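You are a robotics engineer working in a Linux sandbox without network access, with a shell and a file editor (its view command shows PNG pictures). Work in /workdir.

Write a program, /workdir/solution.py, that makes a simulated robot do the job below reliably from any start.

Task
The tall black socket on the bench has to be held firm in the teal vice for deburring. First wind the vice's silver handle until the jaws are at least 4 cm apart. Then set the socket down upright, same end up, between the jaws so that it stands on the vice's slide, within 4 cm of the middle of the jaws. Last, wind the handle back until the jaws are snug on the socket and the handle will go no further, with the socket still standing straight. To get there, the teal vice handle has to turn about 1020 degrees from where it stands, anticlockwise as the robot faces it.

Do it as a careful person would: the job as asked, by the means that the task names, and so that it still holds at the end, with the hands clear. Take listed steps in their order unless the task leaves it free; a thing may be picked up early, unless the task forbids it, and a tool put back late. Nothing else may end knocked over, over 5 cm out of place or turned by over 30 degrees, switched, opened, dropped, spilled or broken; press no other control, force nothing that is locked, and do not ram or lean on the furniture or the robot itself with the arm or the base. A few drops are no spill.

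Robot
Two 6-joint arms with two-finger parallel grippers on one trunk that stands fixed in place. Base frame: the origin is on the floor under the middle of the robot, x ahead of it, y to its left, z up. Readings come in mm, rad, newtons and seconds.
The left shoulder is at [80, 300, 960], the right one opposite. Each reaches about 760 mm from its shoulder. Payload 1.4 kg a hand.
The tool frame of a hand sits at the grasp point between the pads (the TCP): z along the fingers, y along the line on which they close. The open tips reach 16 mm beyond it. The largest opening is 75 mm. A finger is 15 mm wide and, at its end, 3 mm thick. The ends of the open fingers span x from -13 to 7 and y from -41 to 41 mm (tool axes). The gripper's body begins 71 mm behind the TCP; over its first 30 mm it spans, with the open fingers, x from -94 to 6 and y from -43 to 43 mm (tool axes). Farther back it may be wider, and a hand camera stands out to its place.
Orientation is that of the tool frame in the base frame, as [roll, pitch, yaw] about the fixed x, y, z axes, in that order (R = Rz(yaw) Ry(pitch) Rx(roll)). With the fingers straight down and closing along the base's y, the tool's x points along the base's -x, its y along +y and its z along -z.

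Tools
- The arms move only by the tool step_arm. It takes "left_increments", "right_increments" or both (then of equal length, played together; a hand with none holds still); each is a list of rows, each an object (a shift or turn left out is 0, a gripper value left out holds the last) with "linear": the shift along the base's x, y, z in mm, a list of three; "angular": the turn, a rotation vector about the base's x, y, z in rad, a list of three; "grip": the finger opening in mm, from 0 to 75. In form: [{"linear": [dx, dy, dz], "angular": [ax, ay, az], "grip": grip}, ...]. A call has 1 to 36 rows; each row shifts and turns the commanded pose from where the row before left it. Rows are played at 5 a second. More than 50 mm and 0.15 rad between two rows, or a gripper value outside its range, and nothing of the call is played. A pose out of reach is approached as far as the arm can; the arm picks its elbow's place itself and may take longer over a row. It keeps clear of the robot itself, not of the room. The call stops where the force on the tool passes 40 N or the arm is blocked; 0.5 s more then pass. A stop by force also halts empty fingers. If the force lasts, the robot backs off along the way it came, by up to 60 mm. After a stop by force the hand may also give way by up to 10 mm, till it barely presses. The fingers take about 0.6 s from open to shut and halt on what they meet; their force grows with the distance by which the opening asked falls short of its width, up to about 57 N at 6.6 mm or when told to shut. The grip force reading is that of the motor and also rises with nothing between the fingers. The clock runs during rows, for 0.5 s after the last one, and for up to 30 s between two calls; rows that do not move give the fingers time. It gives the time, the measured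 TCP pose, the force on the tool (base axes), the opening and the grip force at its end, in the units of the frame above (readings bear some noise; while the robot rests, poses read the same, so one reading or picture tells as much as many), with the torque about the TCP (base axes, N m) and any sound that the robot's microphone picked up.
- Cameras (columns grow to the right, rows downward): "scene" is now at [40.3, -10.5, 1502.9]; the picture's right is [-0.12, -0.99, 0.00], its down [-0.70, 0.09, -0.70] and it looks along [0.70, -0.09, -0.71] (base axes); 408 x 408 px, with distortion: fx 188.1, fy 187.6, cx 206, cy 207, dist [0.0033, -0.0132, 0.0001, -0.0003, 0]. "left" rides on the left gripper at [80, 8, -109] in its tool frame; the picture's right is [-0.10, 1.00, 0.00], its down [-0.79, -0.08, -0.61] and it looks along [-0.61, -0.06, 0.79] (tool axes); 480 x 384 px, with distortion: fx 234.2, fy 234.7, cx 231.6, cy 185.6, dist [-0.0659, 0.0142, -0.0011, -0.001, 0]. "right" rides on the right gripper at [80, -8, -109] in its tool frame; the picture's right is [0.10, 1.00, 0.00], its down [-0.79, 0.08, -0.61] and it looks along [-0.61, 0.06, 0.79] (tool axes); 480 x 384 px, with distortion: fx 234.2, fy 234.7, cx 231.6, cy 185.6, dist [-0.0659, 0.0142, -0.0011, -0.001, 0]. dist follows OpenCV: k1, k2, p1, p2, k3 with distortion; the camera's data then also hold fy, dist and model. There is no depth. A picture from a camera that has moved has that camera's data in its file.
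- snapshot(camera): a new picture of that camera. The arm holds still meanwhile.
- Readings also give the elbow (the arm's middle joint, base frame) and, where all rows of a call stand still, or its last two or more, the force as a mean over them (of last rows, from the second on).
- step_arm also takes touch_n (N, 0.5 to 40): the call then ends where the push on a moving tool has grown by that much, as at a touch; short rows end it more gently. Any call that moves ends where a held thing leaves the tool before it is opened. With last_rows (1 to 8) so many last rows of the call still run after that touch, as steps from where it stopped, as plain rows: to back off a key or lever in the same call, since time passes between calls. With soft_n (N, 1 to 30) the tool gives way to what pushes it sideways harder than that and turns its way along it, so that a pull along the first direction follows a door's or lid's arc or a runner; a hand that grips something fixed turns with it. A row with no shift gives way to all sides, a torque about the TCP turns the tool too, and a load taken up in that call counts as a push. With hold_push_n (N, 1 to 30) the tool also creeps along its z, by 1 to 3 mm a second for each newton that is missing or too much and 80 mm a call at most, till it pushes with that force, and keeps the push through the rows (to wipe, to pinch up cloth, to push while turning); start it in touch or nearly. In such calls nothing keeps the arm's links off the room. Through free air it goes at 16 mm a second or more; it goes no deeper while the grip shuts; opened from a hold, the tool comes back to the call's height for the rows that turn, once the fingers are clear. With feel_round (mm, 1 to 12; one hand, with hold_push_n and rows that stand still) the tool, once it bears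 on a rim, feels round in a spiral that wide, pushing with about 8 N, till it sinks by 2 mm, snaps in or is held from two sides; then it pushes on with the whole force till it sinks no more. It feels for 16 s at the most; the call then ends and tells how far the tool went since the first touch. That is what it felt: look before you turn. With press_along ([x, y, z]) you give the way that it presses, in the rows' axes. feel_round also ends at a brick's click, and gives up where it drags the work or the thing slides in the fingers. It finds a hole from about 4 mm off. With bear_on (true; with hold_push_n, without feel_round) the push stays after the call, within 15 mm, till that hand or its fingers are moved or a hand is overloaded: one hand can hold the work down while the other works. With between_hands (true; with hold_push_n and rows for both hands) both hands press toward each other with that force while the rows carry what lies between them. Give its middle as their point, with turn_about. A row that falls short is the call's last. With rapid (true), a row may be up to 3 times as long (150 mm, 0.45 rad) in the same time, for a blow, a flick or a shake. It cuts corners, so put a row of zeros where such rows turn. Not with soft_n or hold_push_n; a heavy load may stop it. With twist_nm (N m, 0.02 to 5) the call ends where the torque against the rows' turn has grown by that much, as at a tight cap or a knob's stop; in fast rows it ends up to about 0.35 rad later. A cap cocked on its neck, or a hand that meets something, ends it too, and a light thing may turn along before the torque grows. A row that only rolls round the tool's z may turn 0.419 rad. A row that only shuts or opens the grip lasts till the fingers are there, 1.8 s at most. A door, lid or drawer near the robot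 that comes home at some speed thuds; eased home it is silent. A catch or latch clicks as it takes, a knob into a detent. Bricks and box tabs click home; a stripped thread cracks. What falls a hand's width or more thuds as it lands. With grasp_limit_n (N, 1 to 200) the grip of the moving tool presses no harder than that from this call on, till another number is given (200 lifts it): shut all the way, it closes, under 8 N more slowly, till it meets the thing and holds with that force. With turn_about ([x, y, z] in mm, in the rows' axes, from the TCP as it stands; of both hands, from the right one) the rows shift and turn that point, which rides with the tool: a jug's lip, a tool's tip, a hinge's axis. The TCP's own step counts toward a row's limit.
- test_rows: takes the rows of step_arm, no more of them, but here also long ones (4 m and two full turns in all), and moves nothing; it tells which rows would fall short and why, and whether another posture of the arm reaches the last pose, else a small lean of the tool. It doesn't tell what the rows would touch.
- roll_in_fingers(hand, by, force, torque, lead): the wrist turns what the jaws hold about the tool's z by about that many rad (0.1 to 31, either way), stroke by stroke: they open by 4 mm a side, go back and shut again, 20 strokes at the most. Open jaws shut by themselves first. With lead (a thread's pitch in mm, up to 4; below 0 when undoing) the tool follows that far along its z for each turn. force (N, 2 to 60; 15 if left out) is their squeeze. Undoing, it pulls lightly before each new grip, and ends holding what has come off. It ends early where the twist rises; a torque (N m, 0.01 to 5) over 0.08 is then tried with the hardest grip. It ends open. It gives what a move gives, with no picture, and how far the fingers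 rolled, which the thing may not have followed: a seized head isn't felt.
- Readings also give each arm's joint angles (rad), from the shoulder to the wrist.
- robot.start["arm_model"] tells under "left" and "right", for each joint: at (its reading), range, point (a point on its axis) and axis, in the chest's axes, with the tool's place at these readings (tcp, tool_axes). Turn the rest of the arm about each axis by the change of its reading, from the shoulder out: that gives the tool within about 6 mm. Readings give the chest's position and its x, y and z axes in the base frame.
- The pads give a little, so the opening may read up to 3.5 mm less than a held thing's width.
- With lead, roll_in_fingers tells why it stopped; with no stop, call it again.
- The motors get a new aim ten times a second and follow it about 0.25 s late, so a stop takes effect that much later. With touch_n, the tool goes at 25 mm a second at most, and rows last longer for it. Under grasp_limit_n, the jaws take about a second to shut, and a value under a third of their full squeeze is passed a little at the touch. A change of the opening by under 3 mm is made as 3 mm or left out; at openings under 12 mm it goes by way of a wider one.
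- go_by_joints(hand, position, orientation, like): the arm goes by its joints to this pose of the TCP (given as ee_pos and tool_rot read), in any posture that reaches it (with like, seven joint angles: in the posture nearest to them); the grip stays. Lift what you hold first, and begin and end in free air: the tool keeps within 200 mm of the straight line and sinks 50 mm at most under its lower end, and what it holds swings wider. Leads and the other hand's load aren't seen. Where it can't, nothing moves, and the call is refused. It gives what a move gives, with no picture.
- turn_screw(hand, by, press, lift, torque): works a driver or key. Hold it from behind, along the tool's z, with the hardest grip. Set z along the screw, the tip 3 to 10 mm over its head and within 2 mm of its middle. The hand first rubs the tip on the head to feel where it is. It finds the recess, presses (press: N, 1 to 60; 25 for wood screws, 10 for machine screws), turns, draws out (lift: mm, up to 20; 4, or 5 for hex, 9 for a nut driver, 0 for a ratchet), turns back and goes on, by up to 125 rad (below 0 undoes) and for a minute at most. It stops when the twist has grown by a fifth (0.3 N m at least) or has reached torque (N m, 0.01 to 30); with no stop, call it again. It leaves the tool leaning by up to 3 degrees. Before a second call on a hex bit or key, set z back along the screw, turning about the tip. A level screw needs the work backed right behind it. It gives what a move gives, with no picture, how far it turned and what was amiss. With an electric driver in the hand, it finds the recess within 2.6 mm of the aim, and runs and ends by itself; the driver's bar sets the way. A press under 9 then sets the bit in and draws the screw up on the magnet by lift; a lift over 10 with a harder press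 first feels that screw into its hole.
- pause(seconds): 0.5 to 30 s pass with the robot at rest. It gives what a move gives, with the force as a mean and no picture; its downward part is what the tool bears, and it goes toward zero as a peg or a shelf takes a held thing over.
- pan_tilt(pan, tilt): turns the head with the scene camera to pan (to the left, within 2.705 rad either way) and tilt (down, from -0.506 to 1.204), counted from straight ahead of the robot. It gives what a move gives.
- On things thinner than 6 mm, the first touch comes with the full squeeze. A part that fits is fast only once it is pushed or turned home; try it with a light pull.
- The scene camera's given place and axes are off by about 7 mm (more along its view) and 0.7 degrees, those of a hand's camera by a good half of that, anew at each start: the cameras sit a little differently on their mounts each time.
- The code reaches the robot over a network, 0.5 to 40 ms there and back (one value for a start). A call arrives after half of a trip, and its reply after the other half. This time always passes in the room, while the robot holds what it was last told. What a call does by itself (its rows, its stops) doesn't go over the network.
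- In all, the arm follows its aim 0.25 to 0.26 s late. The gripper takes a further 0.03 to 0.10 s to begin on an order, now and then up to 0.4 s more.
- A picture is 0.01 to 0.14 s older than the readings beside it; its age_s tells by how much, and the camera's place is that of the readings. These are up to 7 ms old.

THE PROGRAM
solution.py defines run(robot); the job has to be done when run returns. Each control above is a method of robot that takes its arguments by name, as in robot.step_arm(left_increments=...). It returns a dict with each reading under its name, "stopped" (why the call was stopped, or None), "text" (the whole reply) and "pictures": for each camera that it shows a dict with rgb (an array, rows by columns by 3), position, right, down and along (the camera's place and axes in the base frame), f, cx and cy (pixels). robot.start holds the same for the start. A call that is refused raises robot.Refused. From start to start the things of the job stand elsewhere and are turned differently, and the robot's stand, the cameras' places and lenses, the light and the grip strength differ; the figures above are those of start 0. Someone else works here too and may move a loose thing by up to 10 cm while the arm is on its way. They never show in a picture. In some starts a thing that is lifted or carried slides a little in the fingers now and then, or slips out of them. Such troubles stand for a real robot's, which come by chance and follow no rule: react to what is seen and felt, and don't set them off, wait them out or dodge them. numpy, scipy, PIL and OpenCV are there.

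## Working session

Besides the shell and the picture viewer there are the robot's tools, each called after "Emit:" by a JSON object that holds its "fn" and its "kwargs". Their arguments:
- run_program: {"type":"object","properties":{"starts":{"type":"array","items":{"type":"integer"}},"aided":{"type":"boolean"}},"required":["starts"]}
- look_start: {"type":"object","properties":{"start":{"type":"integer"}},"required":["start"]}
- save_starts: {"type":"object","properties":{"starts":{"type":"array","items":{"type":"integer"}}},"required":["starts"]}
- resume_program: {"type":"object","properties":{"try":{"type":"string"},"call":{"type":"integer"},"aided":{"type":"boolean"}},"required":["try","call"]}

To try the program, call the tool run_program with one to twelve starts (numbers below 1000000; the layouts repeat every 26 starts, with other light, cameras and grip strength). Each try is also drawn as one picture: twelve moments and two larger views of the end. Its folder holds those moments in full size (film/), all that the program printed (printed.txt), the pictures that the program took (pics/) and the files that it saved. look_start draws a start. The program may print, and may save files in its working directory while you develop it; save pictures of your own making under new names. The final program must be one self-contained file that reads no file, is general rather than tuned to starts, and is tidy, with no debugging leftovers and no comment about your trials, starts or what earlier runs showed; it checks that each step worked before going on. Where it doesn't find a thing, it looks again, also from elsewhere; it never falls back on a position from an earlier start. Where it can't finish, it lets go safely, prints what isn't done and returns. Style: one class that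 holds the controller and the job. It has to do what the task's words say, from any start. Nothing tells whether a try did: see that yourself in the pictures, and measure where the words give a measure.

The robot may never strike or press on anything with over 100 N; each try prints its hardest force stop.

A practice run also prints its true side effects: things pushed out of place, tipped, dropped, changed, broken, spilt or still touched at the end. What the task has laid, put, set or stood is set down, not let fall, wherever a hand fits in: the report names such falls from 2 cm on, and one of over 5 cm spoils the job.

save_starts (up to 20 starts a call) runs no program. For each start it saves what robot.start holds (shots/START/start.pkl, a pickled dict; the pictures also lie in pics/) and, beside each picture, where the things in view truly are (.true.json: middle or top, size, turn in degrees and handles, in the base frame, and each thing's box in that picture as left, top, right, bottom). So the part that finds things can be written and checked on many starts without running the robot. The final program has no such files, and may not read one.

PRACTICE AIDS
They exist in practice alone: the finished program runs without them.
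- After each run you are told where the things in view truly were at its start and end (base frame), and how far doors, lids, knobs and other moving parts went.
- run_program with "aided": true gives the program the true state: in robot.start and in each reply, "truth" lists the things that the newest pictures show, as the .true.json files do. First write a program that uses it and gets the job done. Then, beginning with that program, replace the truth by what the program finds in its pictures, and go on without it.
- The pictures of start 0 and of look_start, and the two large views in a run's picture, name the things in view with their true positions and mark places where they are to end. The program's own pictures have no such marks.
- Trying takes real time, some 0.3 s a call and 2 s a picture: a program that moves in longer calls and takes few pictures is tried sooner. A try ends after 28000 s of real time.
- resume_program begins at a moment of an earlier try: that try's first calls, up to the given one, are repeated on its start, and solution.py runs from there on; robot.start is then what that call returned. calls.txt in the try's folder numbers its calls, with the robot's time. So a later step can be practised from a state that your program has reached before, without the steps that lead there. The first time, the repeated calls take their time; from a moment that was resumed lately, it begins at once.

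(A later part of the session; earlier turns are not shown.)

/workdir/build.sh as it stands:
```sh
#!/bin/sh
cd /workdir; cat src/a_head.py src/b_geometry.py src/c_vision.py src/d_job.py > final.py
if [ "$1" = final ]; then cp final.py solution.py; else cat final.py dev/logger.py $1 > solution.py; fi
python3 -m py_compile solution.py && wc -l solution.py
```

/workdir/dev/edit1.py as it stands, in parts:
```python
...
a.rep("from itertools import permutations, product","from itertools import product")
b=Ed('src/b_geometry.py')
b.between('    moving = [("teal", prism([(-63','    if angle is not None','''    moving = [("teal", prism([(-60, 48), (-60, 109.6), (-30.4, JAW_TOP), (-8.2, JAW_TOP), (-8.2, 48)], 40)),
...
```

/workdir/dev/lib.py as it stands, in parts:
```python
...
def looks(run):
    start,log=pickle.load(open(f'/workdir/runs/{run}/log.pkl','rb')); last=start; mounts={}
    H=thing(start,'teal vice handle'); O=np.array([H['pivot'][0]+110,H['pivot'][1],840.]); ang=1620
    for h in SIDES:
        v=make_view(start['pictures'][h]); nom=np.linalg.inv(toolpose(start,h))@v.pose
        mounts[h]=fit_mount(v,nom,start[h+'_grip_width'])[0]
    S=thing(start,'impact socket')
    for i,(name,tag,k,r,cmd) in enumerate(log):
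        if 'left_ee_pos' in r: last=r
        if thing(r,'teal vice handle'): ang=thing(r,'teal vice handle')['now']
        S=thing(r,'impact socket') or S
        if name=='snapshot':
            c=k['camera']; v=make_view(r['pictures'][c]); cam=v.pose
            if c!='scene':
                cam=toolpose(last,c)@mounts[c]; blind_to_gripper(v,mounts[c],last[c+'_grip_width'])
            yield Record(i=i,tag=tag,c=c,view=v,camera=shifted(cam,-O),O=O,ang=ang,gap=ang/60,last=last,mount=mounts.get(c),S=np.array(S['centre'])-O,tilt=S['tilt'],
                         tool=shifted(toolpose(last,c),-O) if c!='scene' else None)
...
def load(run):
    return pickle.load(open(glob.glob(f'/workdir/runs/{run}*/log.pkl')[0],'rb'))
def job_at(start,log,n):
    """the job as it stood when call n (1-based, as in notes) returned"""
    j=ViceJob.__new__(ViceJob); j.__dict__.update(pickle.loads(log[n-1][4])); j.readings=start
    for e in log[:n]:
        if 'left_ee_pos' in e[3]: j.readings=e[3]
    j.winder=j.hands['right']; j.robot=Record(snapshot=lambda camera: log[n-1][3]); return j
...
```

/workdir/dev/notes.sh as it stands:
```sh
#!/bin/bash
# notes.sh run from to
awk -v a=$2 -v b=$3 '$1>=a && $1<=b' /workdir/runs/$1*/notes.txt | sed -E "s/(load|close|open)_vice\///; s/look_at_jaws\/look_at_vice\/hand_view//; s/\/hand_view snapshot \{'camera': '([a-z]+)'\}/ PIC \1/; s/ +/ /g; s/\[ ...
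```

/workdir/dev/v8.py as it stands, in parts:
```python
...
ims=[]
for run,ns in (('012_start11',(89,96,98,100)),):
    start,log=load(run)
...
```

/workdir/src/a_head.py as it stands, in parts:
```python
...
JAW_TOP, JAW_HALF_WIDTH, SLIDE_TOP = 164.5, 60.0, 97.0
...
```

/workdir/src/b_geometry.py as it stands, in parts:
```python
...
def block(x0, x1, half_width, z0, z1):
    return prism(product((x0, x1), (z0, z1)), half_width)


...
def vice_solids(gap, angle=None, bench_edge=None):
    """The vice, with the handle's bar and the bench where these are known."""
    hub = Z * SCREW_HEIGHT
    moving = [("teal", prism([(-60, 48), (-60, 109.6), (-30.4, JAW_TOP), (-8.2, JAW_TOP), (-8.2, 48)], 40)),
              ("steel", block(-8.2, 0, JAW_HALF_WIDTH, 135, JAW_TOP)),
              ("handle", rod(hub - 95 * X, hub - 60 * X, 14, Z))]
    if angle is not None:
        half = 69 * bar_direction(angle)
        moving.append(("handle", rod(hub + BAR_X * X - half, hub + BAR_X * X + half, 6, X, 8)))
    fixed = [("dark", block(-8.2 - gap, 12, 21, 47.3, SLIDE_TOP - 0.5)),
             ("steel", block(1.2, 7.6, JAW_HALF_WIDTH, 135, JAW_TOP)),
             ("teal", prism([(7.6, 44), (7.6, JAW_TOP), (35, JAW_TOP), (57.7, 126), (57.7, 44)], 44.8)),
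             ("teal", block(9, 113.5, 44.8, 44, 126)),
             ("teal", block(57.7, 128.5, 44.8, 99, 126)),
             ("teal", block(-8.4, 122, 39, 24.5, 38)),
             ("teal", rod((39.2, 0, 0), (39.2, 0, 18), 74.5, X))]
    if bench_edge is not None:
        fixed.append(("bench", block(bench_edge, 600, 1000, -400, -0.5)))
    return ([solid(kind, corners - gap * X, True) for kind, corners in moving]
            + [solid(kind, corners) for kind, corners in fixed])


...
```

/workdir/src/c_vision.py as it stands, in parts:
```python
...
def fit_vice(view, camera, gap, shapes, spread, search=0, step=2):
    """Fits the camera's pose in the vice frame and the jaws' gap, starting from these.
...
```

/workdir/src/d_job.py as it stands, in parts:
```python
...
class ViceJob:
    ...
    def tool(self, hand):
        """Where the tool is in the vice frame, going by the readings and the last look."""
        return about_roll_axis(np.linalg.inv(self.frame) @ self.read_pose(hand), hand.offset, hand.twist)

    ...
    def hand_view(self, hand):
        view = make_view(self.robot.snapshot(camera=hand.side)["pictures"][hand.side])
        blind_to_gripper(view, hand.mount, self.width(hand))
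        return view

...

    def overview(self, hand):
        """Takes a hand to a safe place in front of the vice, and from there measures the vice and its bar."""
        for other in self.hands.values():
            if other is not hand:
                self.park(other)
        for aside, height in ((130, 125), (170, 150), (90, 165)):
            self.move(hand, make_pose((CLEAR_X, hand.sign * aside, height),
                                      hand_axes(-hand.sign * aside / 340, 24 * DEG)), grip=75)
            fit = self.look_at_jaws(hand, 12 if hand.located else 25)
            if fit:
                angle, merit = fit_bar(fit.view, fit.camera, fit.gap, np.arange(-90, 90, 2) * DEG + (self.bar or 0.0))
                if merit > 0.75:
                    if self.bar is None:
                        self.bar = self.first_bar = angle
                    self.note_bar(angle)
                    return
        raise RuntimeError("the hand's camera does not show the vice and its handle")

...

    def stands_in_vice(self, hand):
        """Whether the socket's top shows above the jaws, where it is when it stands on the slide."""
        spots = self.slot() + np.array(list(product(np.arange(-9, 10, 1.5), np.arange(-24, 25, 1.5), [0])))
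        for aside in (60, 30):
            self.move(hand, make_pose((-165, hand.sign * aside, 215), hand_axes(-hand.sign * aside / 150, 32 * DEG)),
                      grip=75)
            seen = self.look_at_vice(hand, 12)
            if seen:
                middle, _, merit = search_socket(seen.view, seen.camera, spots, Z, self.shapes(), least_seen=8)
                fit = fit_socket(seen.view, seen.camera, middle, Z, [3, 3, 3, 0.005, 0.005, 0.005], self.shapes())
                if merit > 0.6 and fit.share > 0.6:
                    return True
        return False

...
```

View /workdir/m1.png

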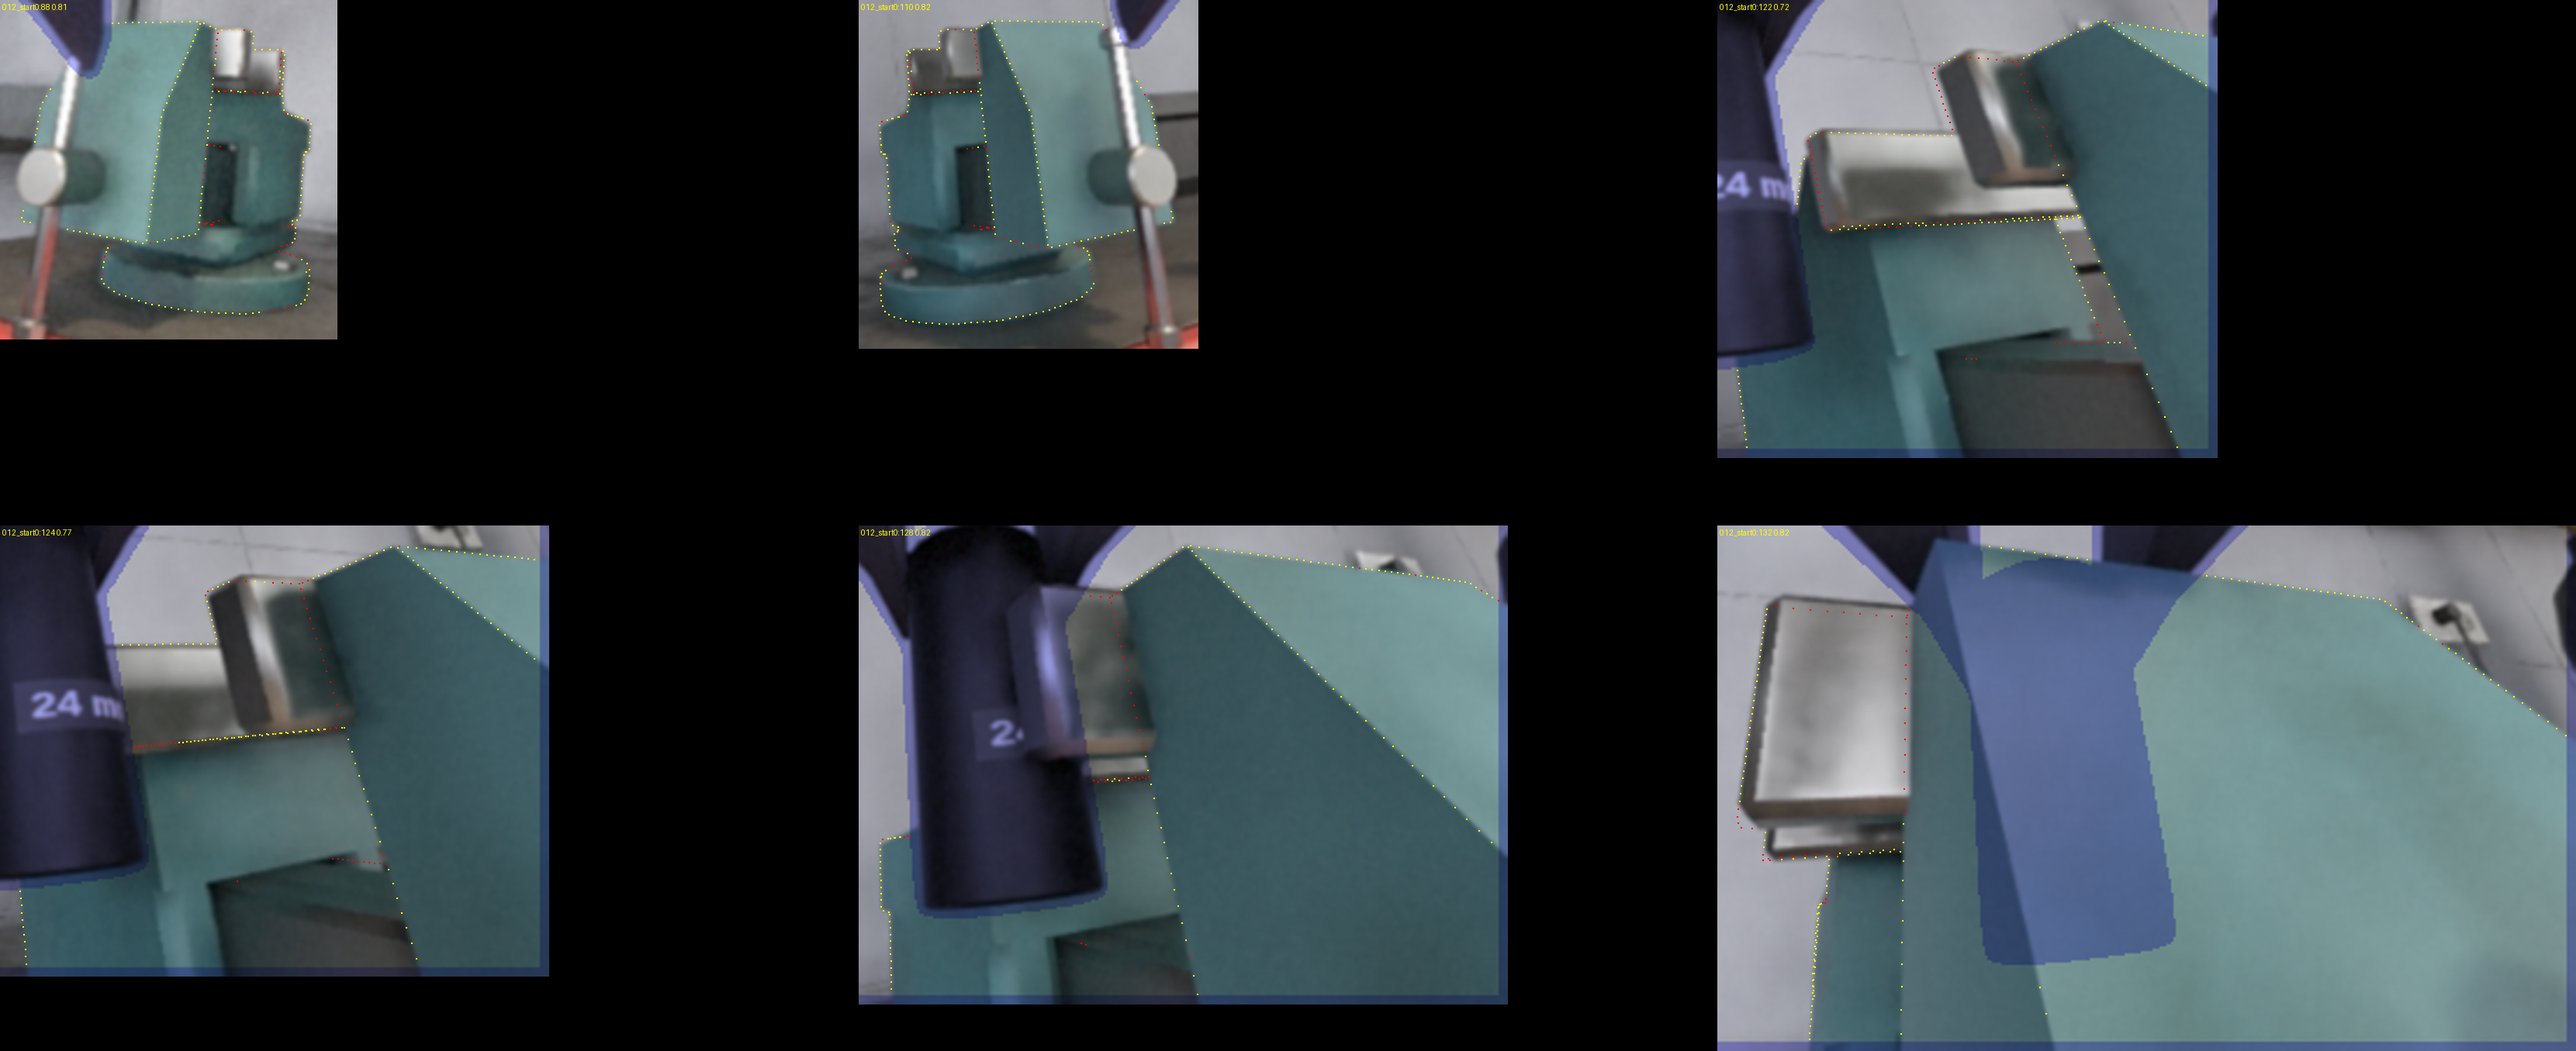

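View /workdir/runs/012_start0/film.png

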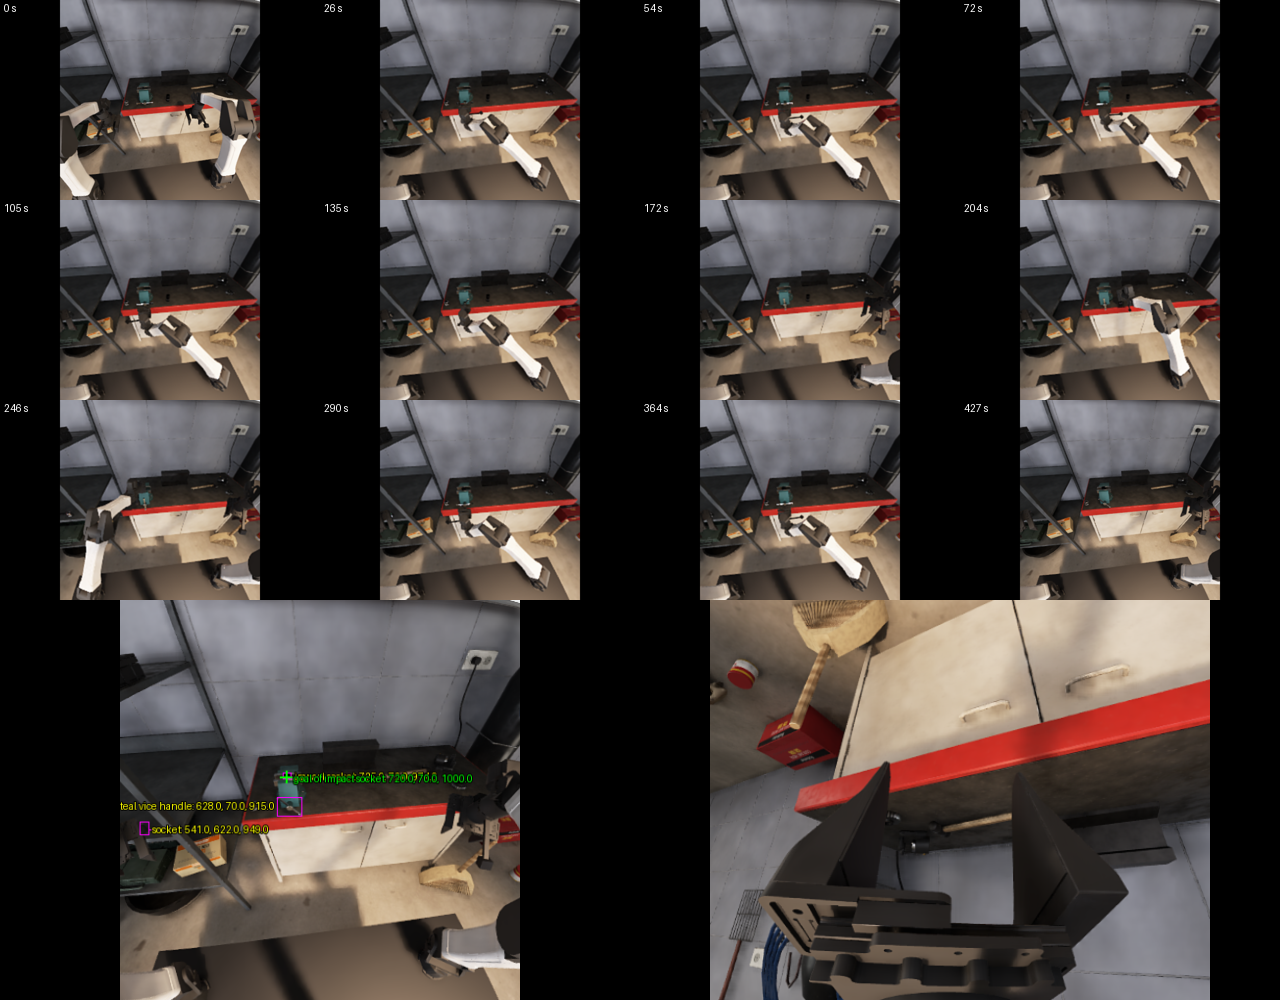

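```bash
cd /workdir && cat > dev/v11.py <<'E'
from lib import *
import re
src=open('src/b_geometry.py').read()
items=[]
for run in ['012_start0','012_start10','012_start12','012_start5','012_start7','012_start11']:
    start,log=pickle.load(open(f'runs/{run}/log.pkl','rb'))
    for n,(name,tag,k,r,st) in enumerate(log,1):
        if name=='snapshot' and ('stands_in_vice' in tag or ('overview' in tag and 'load' in tag)):
            j=job_at(start,log,n); h=j.hands[k['camera']]; view=j.hand_view(h)
            f=max((fit_vice(view,j.tool(h)@h.mount,j.gap,j.shapes,[12]*3+[.048]*3+[.3],s) for s in (0,48)),key=lambda f:f.share)
            items.append(('stands' in tag,j,view,f))
print(len(items))
def trial(*reps):
    s=src
    for a,b in reps:
        assert a in s,a
        s=s.replace(a,b)
    exec(s,globals())
    sh=np.array([fit_vice(v,f.camera,j.gap,j.shapes,[12]*3+[.048]*3+[.3]).share for _,j,v,f in items]); m=np.array([i[0] for i in items])
    print([b for a,b in reps],'insp',sh[m].mean().round(3),sh[m].min().round(2),'over',sh[~m].mean().round(3),sh[~m].min().round(2),flush=True)
P='(7.6, JAW_TOP), (35, JAW_TOP), (57.7, 126)'
trial()
for p in ['(7.6, 160), (35, 158), (57.7, 126)','(7.6, 155), (35, 155), (57.7, 126)','(7.6, 150), (30, 150), (57.7, 126)']:
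    trial((P,p))
p='(7.6, 155), (35, 155), (57.7, 126)'
for z in (124,122,120):
    trial((P,p),('block(9, 113.5, 44.8, 44, 126)',f'block(9, 113.5, 44.8, 44, {z})'),('44.8, 99, 126',f'44.8, 99, {z}'))
E
timeout 550 python3 dev/v11.py
```

```text
26
[] insp 0.647 0.59 over 0.818 0.79
['(7.6, 160), (35, 158), (57.7, 126)'] insp 0.647 0.59 over 0.818 0.79
['(7.6, 155), (35, 155), (57.7, 126)'] insp 0.647 0.59 over 0.818 0.79
['(7.6, 150), (30, 150), (57.7, 126)'] insp 0.647 0.59 over 0.818 0.79
['(7.6, 155), (35, 155), (57.7, 126)', 'block(9, 113.5, 44.8, 44, 124)', '44.8, 99, 124'] insp 0.647 0.59 over 0.818 0.79
['(7.6, 155), (35, 155), (57.7, 126)', 'block(9, 113.5, 44.8, 44, 122)', '44.8, 99, 122'] insp 0.647 0.59 over 0.818 0.79
['(7.6, 155), (35, 155), (57.7, 126)', 'block(9, 113.5, 44.8, 44, 120)', '44.8, 99, 120'] insp 0.647 0.59 over 0.818 0.79
```

```bash
cd /workdir && sed -i 's/exec(s,globals())/import lib; exec(s,lib.__dict__)/' dev/v11.py && timeout 550 python3 dev/v11.py
```

```text
26
[] insp 0.647 0.59 over 0.818 0.79
['(7.6, 160), (35, 158), (57.7, 126)'] insp 0.751 0.7 over 0.817 0.79
['(7.6, 155), (35, 155), (57.7, 126)'] insp 0.751 0.7 over 0.814 0.79
['(7.6, 150), (30, 150), (57.7, 126)'] insp 0.752 0.7 over 0.813 0.79
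['(7.6, 155), (35, 155), (57.7, 126)', 'block(9, 113.5, 44.8, 44, 124)', '44.8, 99, 124'] insp 0.756 0.7 over 0.804 0.78
['(7.6, 155), (35, 155), (57.7, 126)', 'block(9, 113.5, 44.8, 44, 122)', '44.8, 99, 122'] insp 0.753 0.69 over 0.789 0.76
['(7.6, 155), (35, 155), (57.7, 126)', 'block(9, 113.5, 44.8, 44, 120)', '44.8, 99, 120'] insp 0.767 0.71 over 0.783 0.76
```

```bash
cd /workdir && sed -i 's/prism(\[(7.6, 44), (7.6, JAW_TOP), (35, JAW_TOP), (57.7, 126), (57.7, 44)\], 44.8)/prism([(7.6, 44), (7.6, 160), (35, 158), (57.7, 126), (57.7, 44)], 44.8)/' src/b_geometry.py && grep -n "158" src/b_geometry.py && ./build.sh
```

```text
81:             ("teal", prism([(7.6, 44), (7.6, 160), (35, 158), (57.7, 126), (57.7, 44)], 44.8)),
1116 solution.py
```

Emit:
{"fn": "run_program", "kwargs": {"starts": [49,30,32,29,26,28,31,36,37,38], "aided": true}}

```text
start 49: the program ran to its end; ended at 381 s after 212 calls; force stops 0; side effects: none; picture: runs/013_start49/film.png
truly, at the start (base frame, mm): teal vice handle middle [583.0, -30.0, 915.0], turned to 1620.0 degrees (shut 0.0, open 2880.0); impact socket middle [660.0, -250.0, 877.0], turned -90.0 degrees; teal vice jaws top [680.0, -30.0, 937.0], turned -90.0 degrees; socket middle [650.0, 151.0, 859.0], turned -90.0 degrees; teal vice jaw middle [672.0, -30.0, 930.0], slid to 27.0 (shut 0.0, open 48.0)
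truly, at the end (base frame, mm): teal vice handle middle [578.0, -30.0, 915.0], turned to 1926.0 degrees (shut 0.0, open 2880.0); impact socket middle [675.0, -31.0, 974.0], turned -75.0 degrees; teal vice jaws top [680.0, -30.0, 937.0], turned -90.0 degrees; socket middle [491.0, 522.0, 949.0], turned -101.0 degrees; moving half of the red hose pliers middle [497.0, 666.0, 936.0], turned to 0.0 degrees (shut 0.0, open 30.0); hose pliers middle [513.0, 658.0, 936.0], turned -85.0 degrees
truly, parts that move: teal vice handle turns from 0 (shut) to 2880 (open) degrees: 1620 at the start, 1618.1 to 2791.7 on the way, 1926 at the end; teal vice jaw slides from 0 (shut) to 48 (open) mm: 27 at the start, 27 to 46.5 on the way, 32.1 at the end; moving half of the red hose pliers turns from 0 (shut) to 30 (open) degrees: 0 at the start, 0 to 0 on the way, 0 at the end
The socket stands clamped in the vice.

start 30: the program ran to its end; ended at 391 s after 219 calls; force stops 0; side effects: none; picture: runs/013_start30/film.png
truly, at the start (base frame, mm): teal vice handle middle [633.0, 20.0, 915.0], turned to 1620.0 degrees (shut 0.0, open 2880.0); impact socket middle [710.0, -200.0, 877.0], turned -90.0 degrees; teal vice jaws top [729.0, 20.0, 937.0], turned -90.0 degrees; socket middle [700.0, 201.0, 859.0], turned -90.0 degrees; teal vice jaw middle [722.0, 20.0, 930.0], slid to 27.0 (shut 0.0, open 48.0)
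truly, at the end (base frame, mm): teal vice handle middle [628.0, 20.0, 915.0], turned to 1926.0 degrees (shut 0.0, open 2880.0); impact socket middle [725.0, 20.0, 974.0], turned -75.0 degrees; teal vice jaws top [729.0, 20.0, 937.0], turned -90.0 degrees; socket middle [541.0, 572.0, 949.0], turned -101.0 degrees
truly, parts that move: teal vice handle turns from 0 (shut) to 2880 (open) degrees: 1620 at the start, 1620 to 2788.8 on the way, 1926 at the end; teal vice jaw slides from 0 (shut) to 48 (open) mm: 27 at the start, 27 to 46.5 on the way, 32.1 at the end
The socket stands clamped in the vice.

start 32: the program ran to its end; ended at 377 s after 204 calls; force stops 0; side effects: none; picture: runs/013_start32/film.png
truly, at the start (base frame, mm): teal vice handle middle [583.0, 20.0, 915.0], turned to 1620.0 degrees (shut 0.0, open 2880.0); impact socket middle [660.0, -200.0, 877.0], turned -90.0 degrees; teal vice jaws top [680.0, 20.0, 937.0], turned -90.0 degrees; socket middle [650.0, 201.0, 859.0], turned -90.0 degrees; teal vice jaw middle [672.0, 20.0, 930.0], slid to 27.0 (shut 0.0, open 48.0)
truly, at the end (base frame, mm): teal vice handle middle [578.0, 20.0, 915.0], turned to 1926.1 degrees (shut 0.0, open 2880.0); impact socket middle [675.0, 19.0, 974.0], turned -75.0 degrees; teal vice jaws top [680.0, 20.0, 937.0], turned -90.0 degrees; socket middle [491.0, 572.0, 949.0], turned -101.0 degrees; moving half of the red hose pliers middle [497.0, 716.0, 936.0], turned to 0.0 degrees (shut 0.0, open 30.0); hose pliers middle [513.0, 708.0, 936.0], turned -85.0 degrees
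truly, parts that move: teal vice handle turns from 0 (shut) to 2880 (open) degrees: 1620 at the start, 1618.7 to 2789.5 on the way, 1926.1 at the end; teal vice jaw slides from 0 (shut) to 48 (open) mm: 27 at the start, 27 to 46.5 on the way, 32.1 at the end; moving half of the red hose pliers turns from 0 (shut) to 30 (open) degrees: 0 at the start, 0 to 0 on the way, 0 at the end
The socket stands clamped in the vice.

start 29: the program ran to its end; ended at 372 s after 202 calls; force stops 0; side effects: none; picture: runs/013_start29/film.png
truly, at the start (base frame, mm): teal vice handle middle [533.0, 20.0, 915.0], turned to 1620.0 degrees (shut 0.0, open 2880.0); impact socket middle [610.0, -200.0, 877.0], turned -90.0 degrees; teal vice jaws top [630.0, 20.0, 937.0], turned -90.0 degrees; socket middle [600.0, 201.0, 859.0], turned -90.0 degrees; teal vice jaw middle [622.0, 20.0, 930.0], slid to 27.0 (shut 0.0, open 48.0)
truly, at the end (base frame, mm): teal vice handle middle [528.0, 20.0, 915.0], turned to 1925.7 degrees (shut 0.0, open 2880.0); impact socket middle [625.0, 21.0, 974.0], turned -75.0 degrees; teal vice jaws top [630.0, 20.0, 937.0], turned -90.0 degrees; socket middle [441.0, 572.0, 949.0], turned -101.0 degrees; moving half of the red hose pliers middle [447.0, 716.0, 936.0], turned to 0.0 degrees (shut 0.0, open 30.0); hose pliers middle [463.0, 708.0, 936.0], turned -85.0 degrees; socket middle [600.0, 201.0, 859.0], turned -90.0 degrees
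truly, parts that move: teal vice handle turns from 0 (shut) to 2880 (open) degrees: 1620 at the start, 1616.7 to 2788.5 on the way, 1925.7 at the end; teal vice jaw slides from 0 (shut) to 48 (open) mm: 27 at the start, 26.9 to 46.5 on the way, 32.1 at the end; moving half of the red hose pliers turns from 0 (shut) to 30 (open) degrees: 0 at the start, 0 to 0 on the way, 0 at the end
The socket stands clamped in the vice.

start 26: the program ran to its end; ended at 432 s after 232 calls; force stops 0; side effects: none; picture: runs/013_start26/film.png
truly, at the start (base frame, mm): teal vice handle middle [633.0, 70.0, 915.0], turned to 1620.0 degrees (shut 0.0, open 2880.0); impact socket middle [710.0, -150.0, 877.0], turned -90.0 degrees; teal vice jaws top [729.0, 70.0, 937.0], turned -90.0 degrees; socket middle [700.0, 251.0, 859.0], turned -90.0 degrees; socket middle [541.0, 622.0, 949.0], turned -101.0 degrees; teal vice jaw middle [722.0, 70.0, 930.0], slid to 27.0 (shut 0.0, open 48.0)
truly, at the end (base frame, mm): teal vice handle middle [628.0, 70.0, 915.0], turned to 1924.9 degrees (shut 0.0, open 2880.0); impact socket middle [725.0, 73.0, 974.0], turned -75.0 degrees; socket middle [541.0, 622.0, 949.0], turned -101.0 degrees
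truly, parts that move: teal vice handle turns from 0 (shut) to 2880 (open) degrees: 1620 at the start, 1616.9 to 2791.6 on the way, 1924.9 at the end; teal vice jaw slides from 0 (shut) to 48 (open) mm: 27 at the start, 26.9 to 46.5 on the way, 32.1 at the end
The socket stands clamped in the vice.

start 28: the program ran to its end; ended at 381 s after 205 calls; force stops 0; side effects: none; picture: runs/013_start28/film.png
truly, at the start (base frame, mm): teal vice handle middle [533.0, 70.0, 915.0], turned to 1620.0 degrees (shut 0.0, open 2880.0); impact socket middle [610.0, -150.0, 877.0], turned -90.0 degrees; teal vice jaws top [630.0, 70.0, 937.0], turned -90.0 degrees; socket middle [600.0, 251.0, 859.0], turned -90.0 degrees; teal vice jaw middle [622.0, 70.0, 930.0], slid to 27.0 (shut 0.0, open 48.0)
truly, at the end (base frame, mm): teal vice handle middle [528.0, 70.0, 915.0], turned to 1925.7 degrees (shut 0.0, open 2880.0); impact socket middle [625.0, 71.0, 974.0], turned -75.0 degrees; teal vice jaws top [630.0, 70.0, 937.0], turned -90.0 degrees; socket middle [441.0, 622.0, 949.0], turned -101.0 degrees; socket middle [600.0, 251.0, 859.0], turned -90.0 degrees; moving half of the red hose pliers middle [447.0, 766.0, 936.0], turned to 0.0 degrees (shut 0.0, open 30.0); hose pliers middle [463.0, 758.0, 936.0], turned -85.0 degrees
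truly, parts that move: teal vice handle turns from 0 (shut) to 2880 (open) degrees: 1620 at the start, 1615.7 to 2789.4 on the way, 1925.7 at the end; teal vice jaw slides from 0 (shut) to 48 (open) mm: 27 at the start, 26.9 to 46.5 on the way, 32.1 at the end; moving half of the red hose pliers turns from 0 (shut) to 30 (open) degrees: 0 at the start, 0 to 0 on the way, 0 at the end
The socket stands clamped in the vice.

start 31: the program ran to its end; ended at 384 s after 202 calls; force stops 0; side effects: none; picture: runs/013_start31/film.png
truly, at the start (base frame, mm): teal vice handle middle [533.0, 170.0, 915.0], turned to 1620.0 degrees (shut 0.0, open 2880.0); impact socket middle [610.0, -50.0, 877.0], turned -90.0 degrees; socket middle [600.0, 351.0, 859.0], turned -90.0 degrees; teal vice jaw middle [622.0, 170.0, 930.0], slid to 27.0 (shut 0.0, open 48.0); socket middle [441.0, 722.0, 949.0], turned -101.0 degrees
truly, at the end (base frame, mm): teal vice handle middle [528.0, 170.0, 915.0], turned to 1925.6 degrees (shut 0.0, open 2880.0); impact socket middle [625.0, 170.0, 974.0], turned -75.0 degrees; socket middle [600.0, 351.0, 859.0], turned -90.0 degrees
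truly, parts that move: teal vice handle turns from 0 (shut) to 2880 (open) degrees: 1620 at the start, 1617.8 to 2789.9 on the way, 1925.6 at the end; teal vice jaw slides from 0 (shut) to 48 (open) mm: 27 at the start, 27 to 46.5 on the way, 32.1 at the end
The socket stands clamped in the vice.

start 36: the program ran to its end; ended at 368 s after 198 calls; force stops 0; side effects: none; picture: runs/013_start36/film.png
truly, at the start (base frame, mm): teal vice handle middle [583.0, 70.0, 915.0], turned to 1620.0 degrees (shut 0.0, open 2880.0); impact socket middle [660.0, -150.0, 877.0], turned -90.0 degrees; socket middle [650.0, 251.0, 859.0], turned -90.0 degrees; teal vice jaw middle [672.0, 70.0, 930.0], slid to 27.0 (shut 0.0, open 48.0)
truly, at the end (base frame, mm): teal vice handle middle [578.0, 70.0, 915.0], turned to 1925.8 degrees (shut 0.0, open 2880.0); impact socket middle [675.0, 68.0, 974.0], turned -75.0 degrees; socket middle [491.0, 622.0, 949.0], turned -101.0 degrees
truly, parts that move: teal vice handle turns from 0 (shut) to 2880 (open) degrees: 1620 at the start, 1617.1 to 2790.6 on the way, 1925.8 at the end; teal vice jaw slides from 0 (shut) to 48 (open) mm: 27 at the start, 27 to 46.5 on the way, 32.1 at the end
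The socket stands clamped in the vice.

start 37: the program ran to its end; ended at 382 s after 204 calls; force stops 0; side effects: none; picture: runs/013_start37/film.png
truly, at the start (base frame, mm): teal vice handle middle [533.0, 120.0, 915.0], turned to 1620.0 degrees (shut 0.0, open 2880.0); impact socket middle [610.0, -100.0, 877.0], turned -90.0 degrees; socket middle [600.0, 301.0, 859.0], turned -90.0 degrees; teal vice jaw middle [622.0, 120.0, 930.0], slid to 27.0 (shut 0.0, open 48.0)
truly, at the end (base frame, mm): teal vice handle middle [528.0, 120.0, 915.0], turned to 1925.8 degrees (shut 0.0, open 2880.0); impact socket middle [625.0, 120.0, 974.0], turned -75.0 degrees; socket middle [441.0, 672.0, 949.0], turned -101.0 degrees; socket middle [600.0, 301.0, 859.0], turned -90.0 degrees
truly, parts that move: teal vice handle turns from 0 (shut) to 2880 (open) degrees: 1620 at the start, 1620 to 2792.3 on the way, 1925.8 at the end; teal vice jaw slides from 0 (shut) to 48 (open) mm: 27 at the start, 27 to 46.5 on the way, 32.1 at the end
The socket stands clamped in the vice.

start 38: the program ran to its end; ended at 202 s after 104 calls; force stops 0; side effects: impact socket x5 tipped; picture: runs/013_start38/film.png
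truly, at the start (base frame, mm): teal vice handle middle [583.0, 120.0, 915.0], turned to 1620.0 degrees (shut 0.0, open 2880.0); impact socket middle [660.0, -100.0, 877.0], turned -90.0 degrees; socket middle [650.0, 301.0, 859.0], turned -90.0 degrees; teal vice jaw middle [672.0, 120.0, 930.0], slid to 27.0 (shut 0.0, open 48.0)
truly, at the end (base frame, mm): teal vice handle middle [564.0, 120.0, 915.0], turned to 2788.4 degrees (shut 0.0, open 2880.0); impact socket middle [599.0, 278.0, 857.0], turned 74.0 degrees; socket middle [491.0, 672.0, 949.0], turned -101.0 degrees
truly, parts that move: teal vice handle turns from 0 (shut) to 2880 (open) degrees: 1620 at the start, 1617.4 to 2788.4 on the way, 2788.4 at the end; teal vice jaw slides from 0 (shut) to 48 (open) mm: 27 at the start, 27 to 46.5 on the way, 46.5 at the end
Stopped because the socket is not standing on the bench. Not done: stand the socket in the vice; tighten the vice.
```

```bash
cd /workdir && dev/notes.sh 013_start38 84 104 200
```

```text
 84 find_socket/park r t171 at[-453.3 -520. 209. ] miss[-0.3 0.3 -0.1][0.2 0.5 -0.3] el1.99 w74.6 S[-33. -220. 37.] t0 H2788
 85 find_socket/scene_view snapshot {'camera': 'scene'} S[-33. -220. 37.] t0 H2788
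 85 search_socket [-31.4 -220. 37.5] 0.90
 85 plan left 9 None
 86 overview/move l t175 at[-229.3 132.4 125.6] miss[0.7 2.3 0.6][0. -0. -0.1] el2.33 w74.9 S[-33. -220. 37.] t0 H2788
 87 overview/ snapshot {'camera': 'left'} S[-33. -220. 37.] t0 H2788
 87 fit_vice share 0.80 n267 d[23.6 13.6 0. ][2.4 -0.1 -2.1] gap 50.0>49.9
 87 fit_bar -1258 0.93
 87 plan left 15 None
 88 pick/move l t179 at[-104.8 -170. 95. ] miss[1.3 1.5 3.2][-0.2 -0.1 -0. ] el1.63 w74.9 S[-33. -220. 37.] t0 H2788
 89 pick/look_at_socket PIC left S[-33. -220. 37.] t0 H2788
 89 search_socket [-27.4 -228. 41. ] 0.61
 89 fit_socket [-31.4 -223.4 42.3] [0.6 0.8 89. ] 0.84
 89 fit_socket [-31.3 -223.5 42.3] [0.5 0.8 89.1] 0.84
 89 fit_socket [-31.5 -223.3 42.3] [0.4 0.7 89.1] 0.81
 89 fit_socket [-31.2 -223.5 42.3] [0.5 0.8 89.1] 0.81
 89 fit_socket [-30.9 -223.7 42.2] [0.5 0.8 89.1] 0.84
 90 pick/move l t181 at[-65. -201.8 81.5] miss[-1. 0.2 -0.1][-0.1 -0.2 0.1] el1.31 w74.9 S[-33. -220. 37.] t0 H2788
 91 pick/look_at_socket PIC left S[-33. -220. 37.] t0 H2788
 91 search_socket [-33.1 -221.6 42.3] 0.79
 91 fit_socket [-30.8 -222.6 43.1] [0.6 1.2 88.6] 0.88
 91 fit_socket [-30.8 -222.7 43.1] [0.5 1.3 88.6] 0.88
 91 fit_socket [-30.9 -222.6 43.1] [0.6 1.2 88.7] 0.88
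 91 fit_socket [-30.7 -222.7 43.1] [0.5 1.3 88.6] 0.88
 91 fit_socket [-30.6 -222.8 43.1] [0.5 1.3 88.6] 0.88
 92 pick/move l t183 at[-35.7 -220.3 70.8] miss[-1.5 0.2 -1.1][-0.1 0.1 -0.4] el1.02 w74.9 S[-33. -220. 37.] t0 H2788
 93 pick/look_at_socket PIC left S[-33. -220. 37.] t0 H2788
 93 search_socket [-33.3 -216.4 43.1] 0.90
 93 fit_socket [-28.8 -220.1 43.8] [0.7 1.3 88.5] 0.94
 93 fit_socket [-28.8 -220.1 43.8] [0.7 1.4 88.5] 0.94
 93 fit_socket [-29.8 -219.4 43.1] [0.7 1.4 88.4] 0.81
 93 fit_socket [-28.8 -220.1 43.8] [0.6 1.4 88.5] 0.94
 93 fit_socket [-28.7 -220.1 43.8] [0.6 1.4 88.5] 0.94
 94 pick/move l t184 at[-32.6 -217.9 71.2] miss[-0.5 0. -1.4][0.3 0.1 0.2] el1.00 w74.9 S[-33. -220. 37.] t0 H2788
 95 pick/look_at_socket PIC left S[-33. -220. 37.] t0 H2788
 95 search_socket [-31.3 -216.3 43.8] 0.88
 95 fit_socket [-28.2 -218.7 43.7] [1. 1. 88.6] 0.94
 95 fit_socket [-28.1 -218.7 43.7] [0.9 1. 88.6] 0.94
 95 fit_socket [-28.3 -218.6 43.6] [1. 1. 88.6] 0.97
 95 fit_socket [-28.1 -218.8 43.7] [0.8 1.2 88.6] 0.94
 95 fit_socket [-28. -218.8 43.7] [0.8 1.2 88.6] 0.94
 96 pick/set_grip l t186 at[-32.1 -217.2 71.5] miss[0. 0.7 -1.1][0.3 -0. 0.4] el1.00 w34.2 S[-34. -221. 38.] t1 H2788
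 97 pick/press l t188 at[-31.5 -217.2 73.4] miss[0.7 0. 1.9][-0.1 -0.3 0.1] el1.00 w34.2 S[-33. -220. 38.] t1 H2788
 98 pick/carry/move l t189 at[-32.7 -216.9 84.7] miss[-0.8 -0.5 -11.5][0.5 1.1 0.2] el0.97 w34.2 S[-36. -221. 47.] t1 H2788
 99 insert/carry_to/carry/move l t194 at[-25.5 131.7 210.8] miss[5.1 -3.5 30.7][-0.5 -5.5 -0.1] el1.60 w0.0 S[-95. 158. 17.] t91 H2788 stopped in row 22 (left hand): the held thing left the tool; the 
100 free_hand/move l t196 at[-26. 130.4 239.8] miss[-0.5 -1.3 -1. ][0. 0.3 -0.1] el1.51 w0.0 S[-94. 158. 17.] t91 H2788
101 find_socket/park/withdraw/move l t198 at[-229.5 145.2 241.2] miss[0.5 0.7 1.4][0.1 -0.8 0.3] el2.34 w0.0 S[-94. 158. 17.] t91 H2788
102 find_socket/park l t202 at[-458.2 274.8 203. ] miss[0.2 -0. -0.8][-0. 0.5 0.2] el2.00 w0.0 S[-94. 158. 17.] t91 H2788
103 find_socket/scene_view snapshot {'camera': 'scene'} S[-94. 158. 17.] t91 H2788
103 search_socket [-99.4 132. 37.5] 0.42
104 find_socket/scene_view snapshot {'camera': 'scene'} S[-94. 158. 17.] t91 H2788
104 search_socket [-99.4 132. 37.5] 0.42
```

View /workdir/runs/013_start38/film.png

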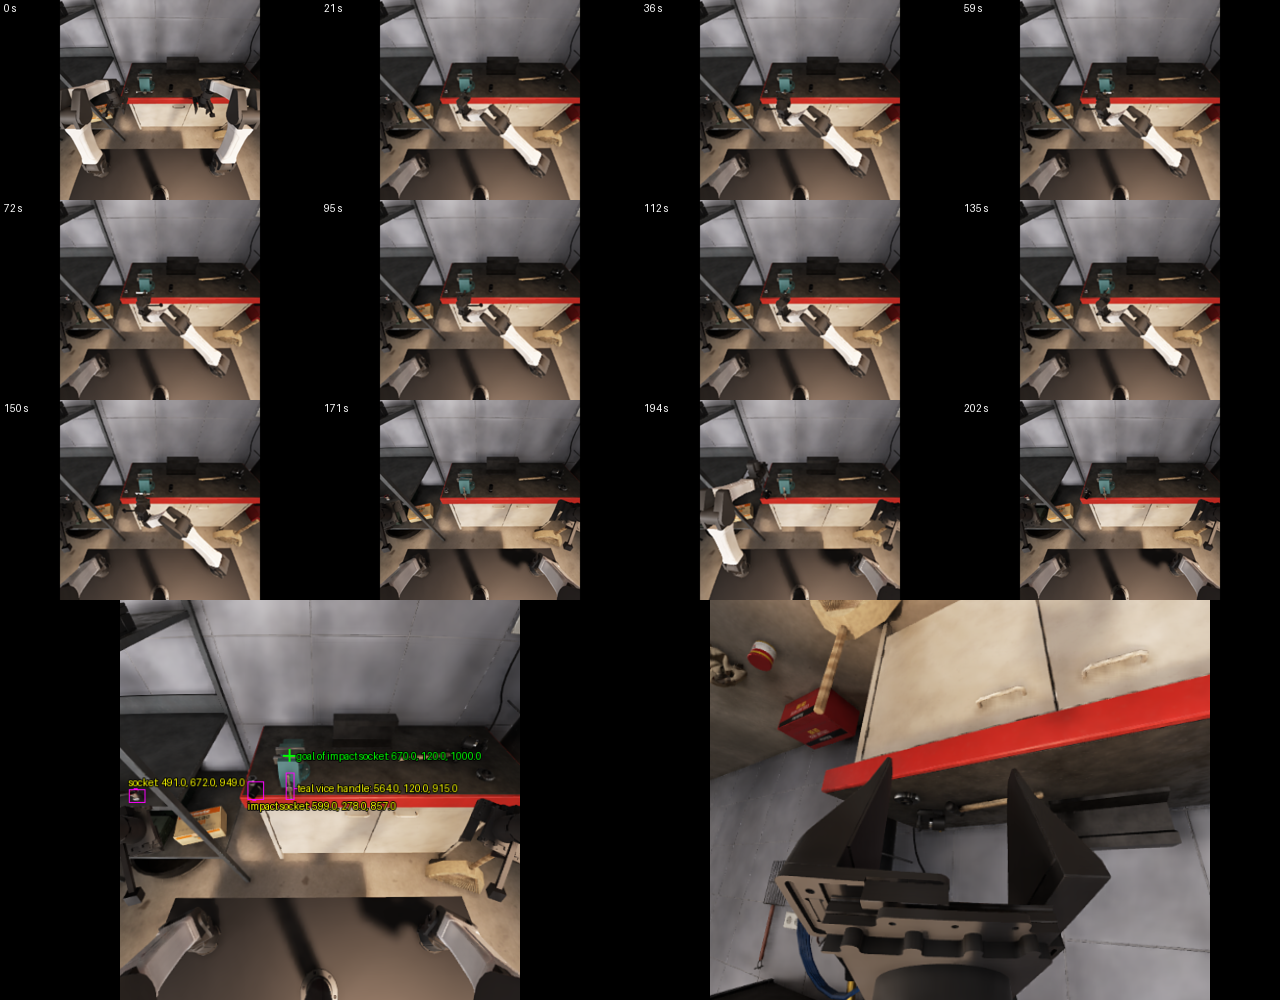

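```bash
cd /workdir && cat > dev/t18.py <<'E'
from lib import *
start,log=load('013_start38')
for n in (96,97,98,99):
    name,tag,k,r,st=log[n-1]
    print(n,[l for l in r['text'].split('\n') if not any(w in l for w in ('right_','chest','head','joint','elbow','truth','picture'))])
rows=log[98][2]['left_increments']; j=job_at(start,log,98); p=j.tool(j.hands['left'])[:3,3].copy()
for i,r in enumerate(rows,1):
    p=p+j.frame[:3,:3].T@r.get('linear',np.zeros(3)); print(i,p.round(),end='; ')
E
python3 dev/t18.py; echo; grep -h "pick/carry/move" runs/013_*/notes.txt runs/012_*/notes.txt | sed -E "s/load_vice\///; s/ +/ /g" | cut -c1-130
```

```text
96 ['time_s: 186.1', 'left_ee_pos: [656.8, -100.9, 912.2]', 'left_tool_rot: [-3.012, 1.325, 2.721]', 'left_contact_force: [-6.9, 4.3, 1.0]', 'left_mean force: [-6.4, 4.23, 0.81]', 'left_wrist_torque: [-0.1, 0.0, -0.03]', 'left_grip_width: 34.2', 'left_grip_force: 50.0']
97 ['time_s: 187.8', 'left_ee_pos: [657.5, -100.9, 914.1]', 'left_tool_rot: [-3.012, 1.33, 2.723]', 'left_contact_force: [-4.9, 3.2, -2.8]', 'left_mean force: [-3.84, 2.1, -2.76]', 'left_wrist_torque: [-0.09, -0.05, 0.02]', 'left_grip_width: 34.2', 'left_grip_force: 49.8']
98 ['time_s: 189.3', 'left_ee_pos: [656.3, -100.6, 925.4]', 'left_tool_rot: [-2.99, 1.307, 2.74]', 'left_contact_force: [0.5, -1.5, -4.7]', 'left_mean force: [-0.24, -0.41, -6.68]', 'left_wrist_torque: [0.02, -0.04, 0.01]', 'left_grip_width: 34.2', 'left_grip_force: 50.0']
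99 ['time_s: 194.2', 'left_ee_pos: [669.1, 247.9, 1051.7]', 'left_tool_rot: [-2.871, 1.401, -2.922]', 'left_contact_force: [-1.0, -1.0, 0.8]', 'left_mean force: [-2.53, -0.1, 1.0]', 'left_wrist_torque: [-0.02, 0.04, 0.03]', 'left_grip_width: 0.0', 'left_grip_force: 38.1', 'heard: thud', 'stopped in row 22 (left hand): the held thing left the tool; the commanded pose is now the measured one']
1 [ -34. -217.   96.]; 2 [ -35. -216.  117.]; 3 [ -37. -215.  138.]; 4 [ -41. -192.  151.]; 5 [ -47. -170.  166.]; 6 [ -53. -147.  179.]; 7 [ -59. -126.  195.]; 8 [ -65. -106.  211.]; 9 [-71. -84. 227.]; 10 [-69. -57. 230.]; 11 [-69. -32. 229.]; 12 [-69.  -6. 229.]; 13 [-69.  19. 228.]; 14 [-69.  43. 228.]; 15 [-69.  69. 228.]; 16 [-69.  95. 227.]; 17 [-56. 105. 196.]; 18 [-47. 116. 179.]; 19 [-39. 128. 162.]; 20 [-30. 140. 145.]; 21 [-30. 140. 145.]; 22 [-30. 140. 145.]; 23 [-30. 140. 145.]; 
 97 pick/carry/move r t193 at[ -37.2 -222.5 86.9] miss[-1.8 -1.2 -5.2][-0.2 1.1 -0. ] el1.20 w33.3 S[ -36. -221. 54.] t1 H2789
119 pick/carry/move l t228 at[ -63.4 -143.9 91.1] miss[-0.2 -0. -4.7][ 0.2 0.3 -0.1] el0.97 w33.4 S[ -67. -143. 55.] t1 H2789
 97 pick/carry/move r t191 at[ -35.4 -221.8 89.6] miss[-0.9 -1.2 -0.6][-0.2 -0. 0. ] el1.91 w33.2 S[ -34. -222. 59.] t1 H2789
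 97 pick/carry/move r t188 at[ -31.8 -221.7 94.3] miss[ 1.2 -0.8 -0.1][-0.1 -0. -0. ] el1.91 w33.3 S[ -33. -220. 60.] t1 H2788
102 pick/carry/move r t193 at[ -36.7 -223.5 90. ] miss[ 0.7 -1.1 -5.2][-0.1 0.3 -0. ] el1.68 w33.5 S[ -33. -220. 55.] t1 H2789
 96 pick/carry/move l t188 at[ -35.5 -221. 90.8] miss[ 0.5 -0.1 -3.8][0.1 0.1 0.1] el1.35 w34.0 S[ -35. -222. 56.] t1 H2789
 96 pick/carry/move r t189 at[ -34.2 -221.6 90.6] miss[-1.3 -0.3 -1.3][-0.1 0.3 0.1] el1.72 w33.7 S[ -35. -220. 59.] t1 H2790
 96 pick/carry/move r t188 at[ -35.5 -227.9 91.9] miss[-0.5 0. -1.8][0.1 0.3 0.1] el1.80 w33.3 S[ -34. -220. 59.] t2 H2790
 96 pick/carry/move l t186 at[ -29. -210.3 89.5] miss[ 0.5 0.3 -6. ][0.4 0.3 0.2] el1.07 w33.8 S[ -33. -219. 55.] t1 H2790
 98 pick/carry/move l t189 at[ -32.7 -216.9 84.7] miss[ -0.8 -0.5 -11.5][0.5 1.1 0.2] el0.97 w34.2 S[ -36. -221. 47.] t1 H2788
 98 pick/carry/move r t187 at[ -34.6 -219.2 92.1] miss[-0.8 -1. -1.5][ 0.1 0.1 -0.2] el1.68 w33.9 S[ -34. -221. 59.] t0 H2790
 97 pick/carry/move r t192 at[ -37.6 -221.4 85.1] miss[-2.1 -0.9 -7.7][-0.3 0.6 0.1] el1.22 w33.3 S[ -37. -222. 52.] t1 H2789
119 pick/carry/move l t226 at[ -70.3 -139.2 89.8] miss[-1.3 1. -6.4][0.2 0.5 0.2] el0.99 w33.8 S[ -74. -140. 54.] t1 H2789
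 99 pick/carry/move r t190 at[ -32.8 -229.2 94. ] miss[ 0.1 -0.1 -0.4][-0. -0. -0.2] el1.80 w33.3 S[ -32. -222. 60.] t1 H2789
 97 pick/carry/move l t192 at[ -32.1 -215.4 91.1] miss[-0.5 1.4 -6.3][0.5 0.5 0.2] el0.98 w34.1 S[ -36. -218. 54.] t2 H2789
 96 pick/carry/move r t185 at[ -33.7 -214.4 92.5] miss[-0. -0.8 -0.9][-0.4 0.2 -0.1] el1.65 w33.6 S[ -34. -220. 59.] t1 H2789
 99 pick/carry/move r t186 at[ -21.3 -213.4 126.7] miss[11.2 4.3 30.8][ 1. -5. 0.3] el1.87 w0.0 S[ -36. -219. 37.] t0 H2788 stoppe
114 pick/carry/move r t209 at[ -35.9 -219.7 94.8] miss[ 0.2 -1.3 0.2][-0.1 -0.3 -0.2] el1.92 w33.3 S[ -37. -219. 60.] t0 H2788
 98 pick/carry/move l t193 at[ -36.7 -219.3 89.9] miss[-1.2 1.1 -5. ][0.5 0.8 0. ] el1.36 w34.0 S[ -37. -220. 54.] t1 H2789
 96 pick/carry/move r t189 at[ -32.1 -221.2 92.4] miss[-0.1 -0.2 -0.4][-0.1 0.3 -0.1] el1.70 w33.3 S[ -34. -221. 61.] t1 H2790
 96 pick/carry/move r t189 at[ -33.1 -219.1 93.9] miss[-0.2 0.2 -0.1][-0.1 0.1 0.2] el1.86 w33.2 S[ -34. -219. 61.] t1 H2790
```

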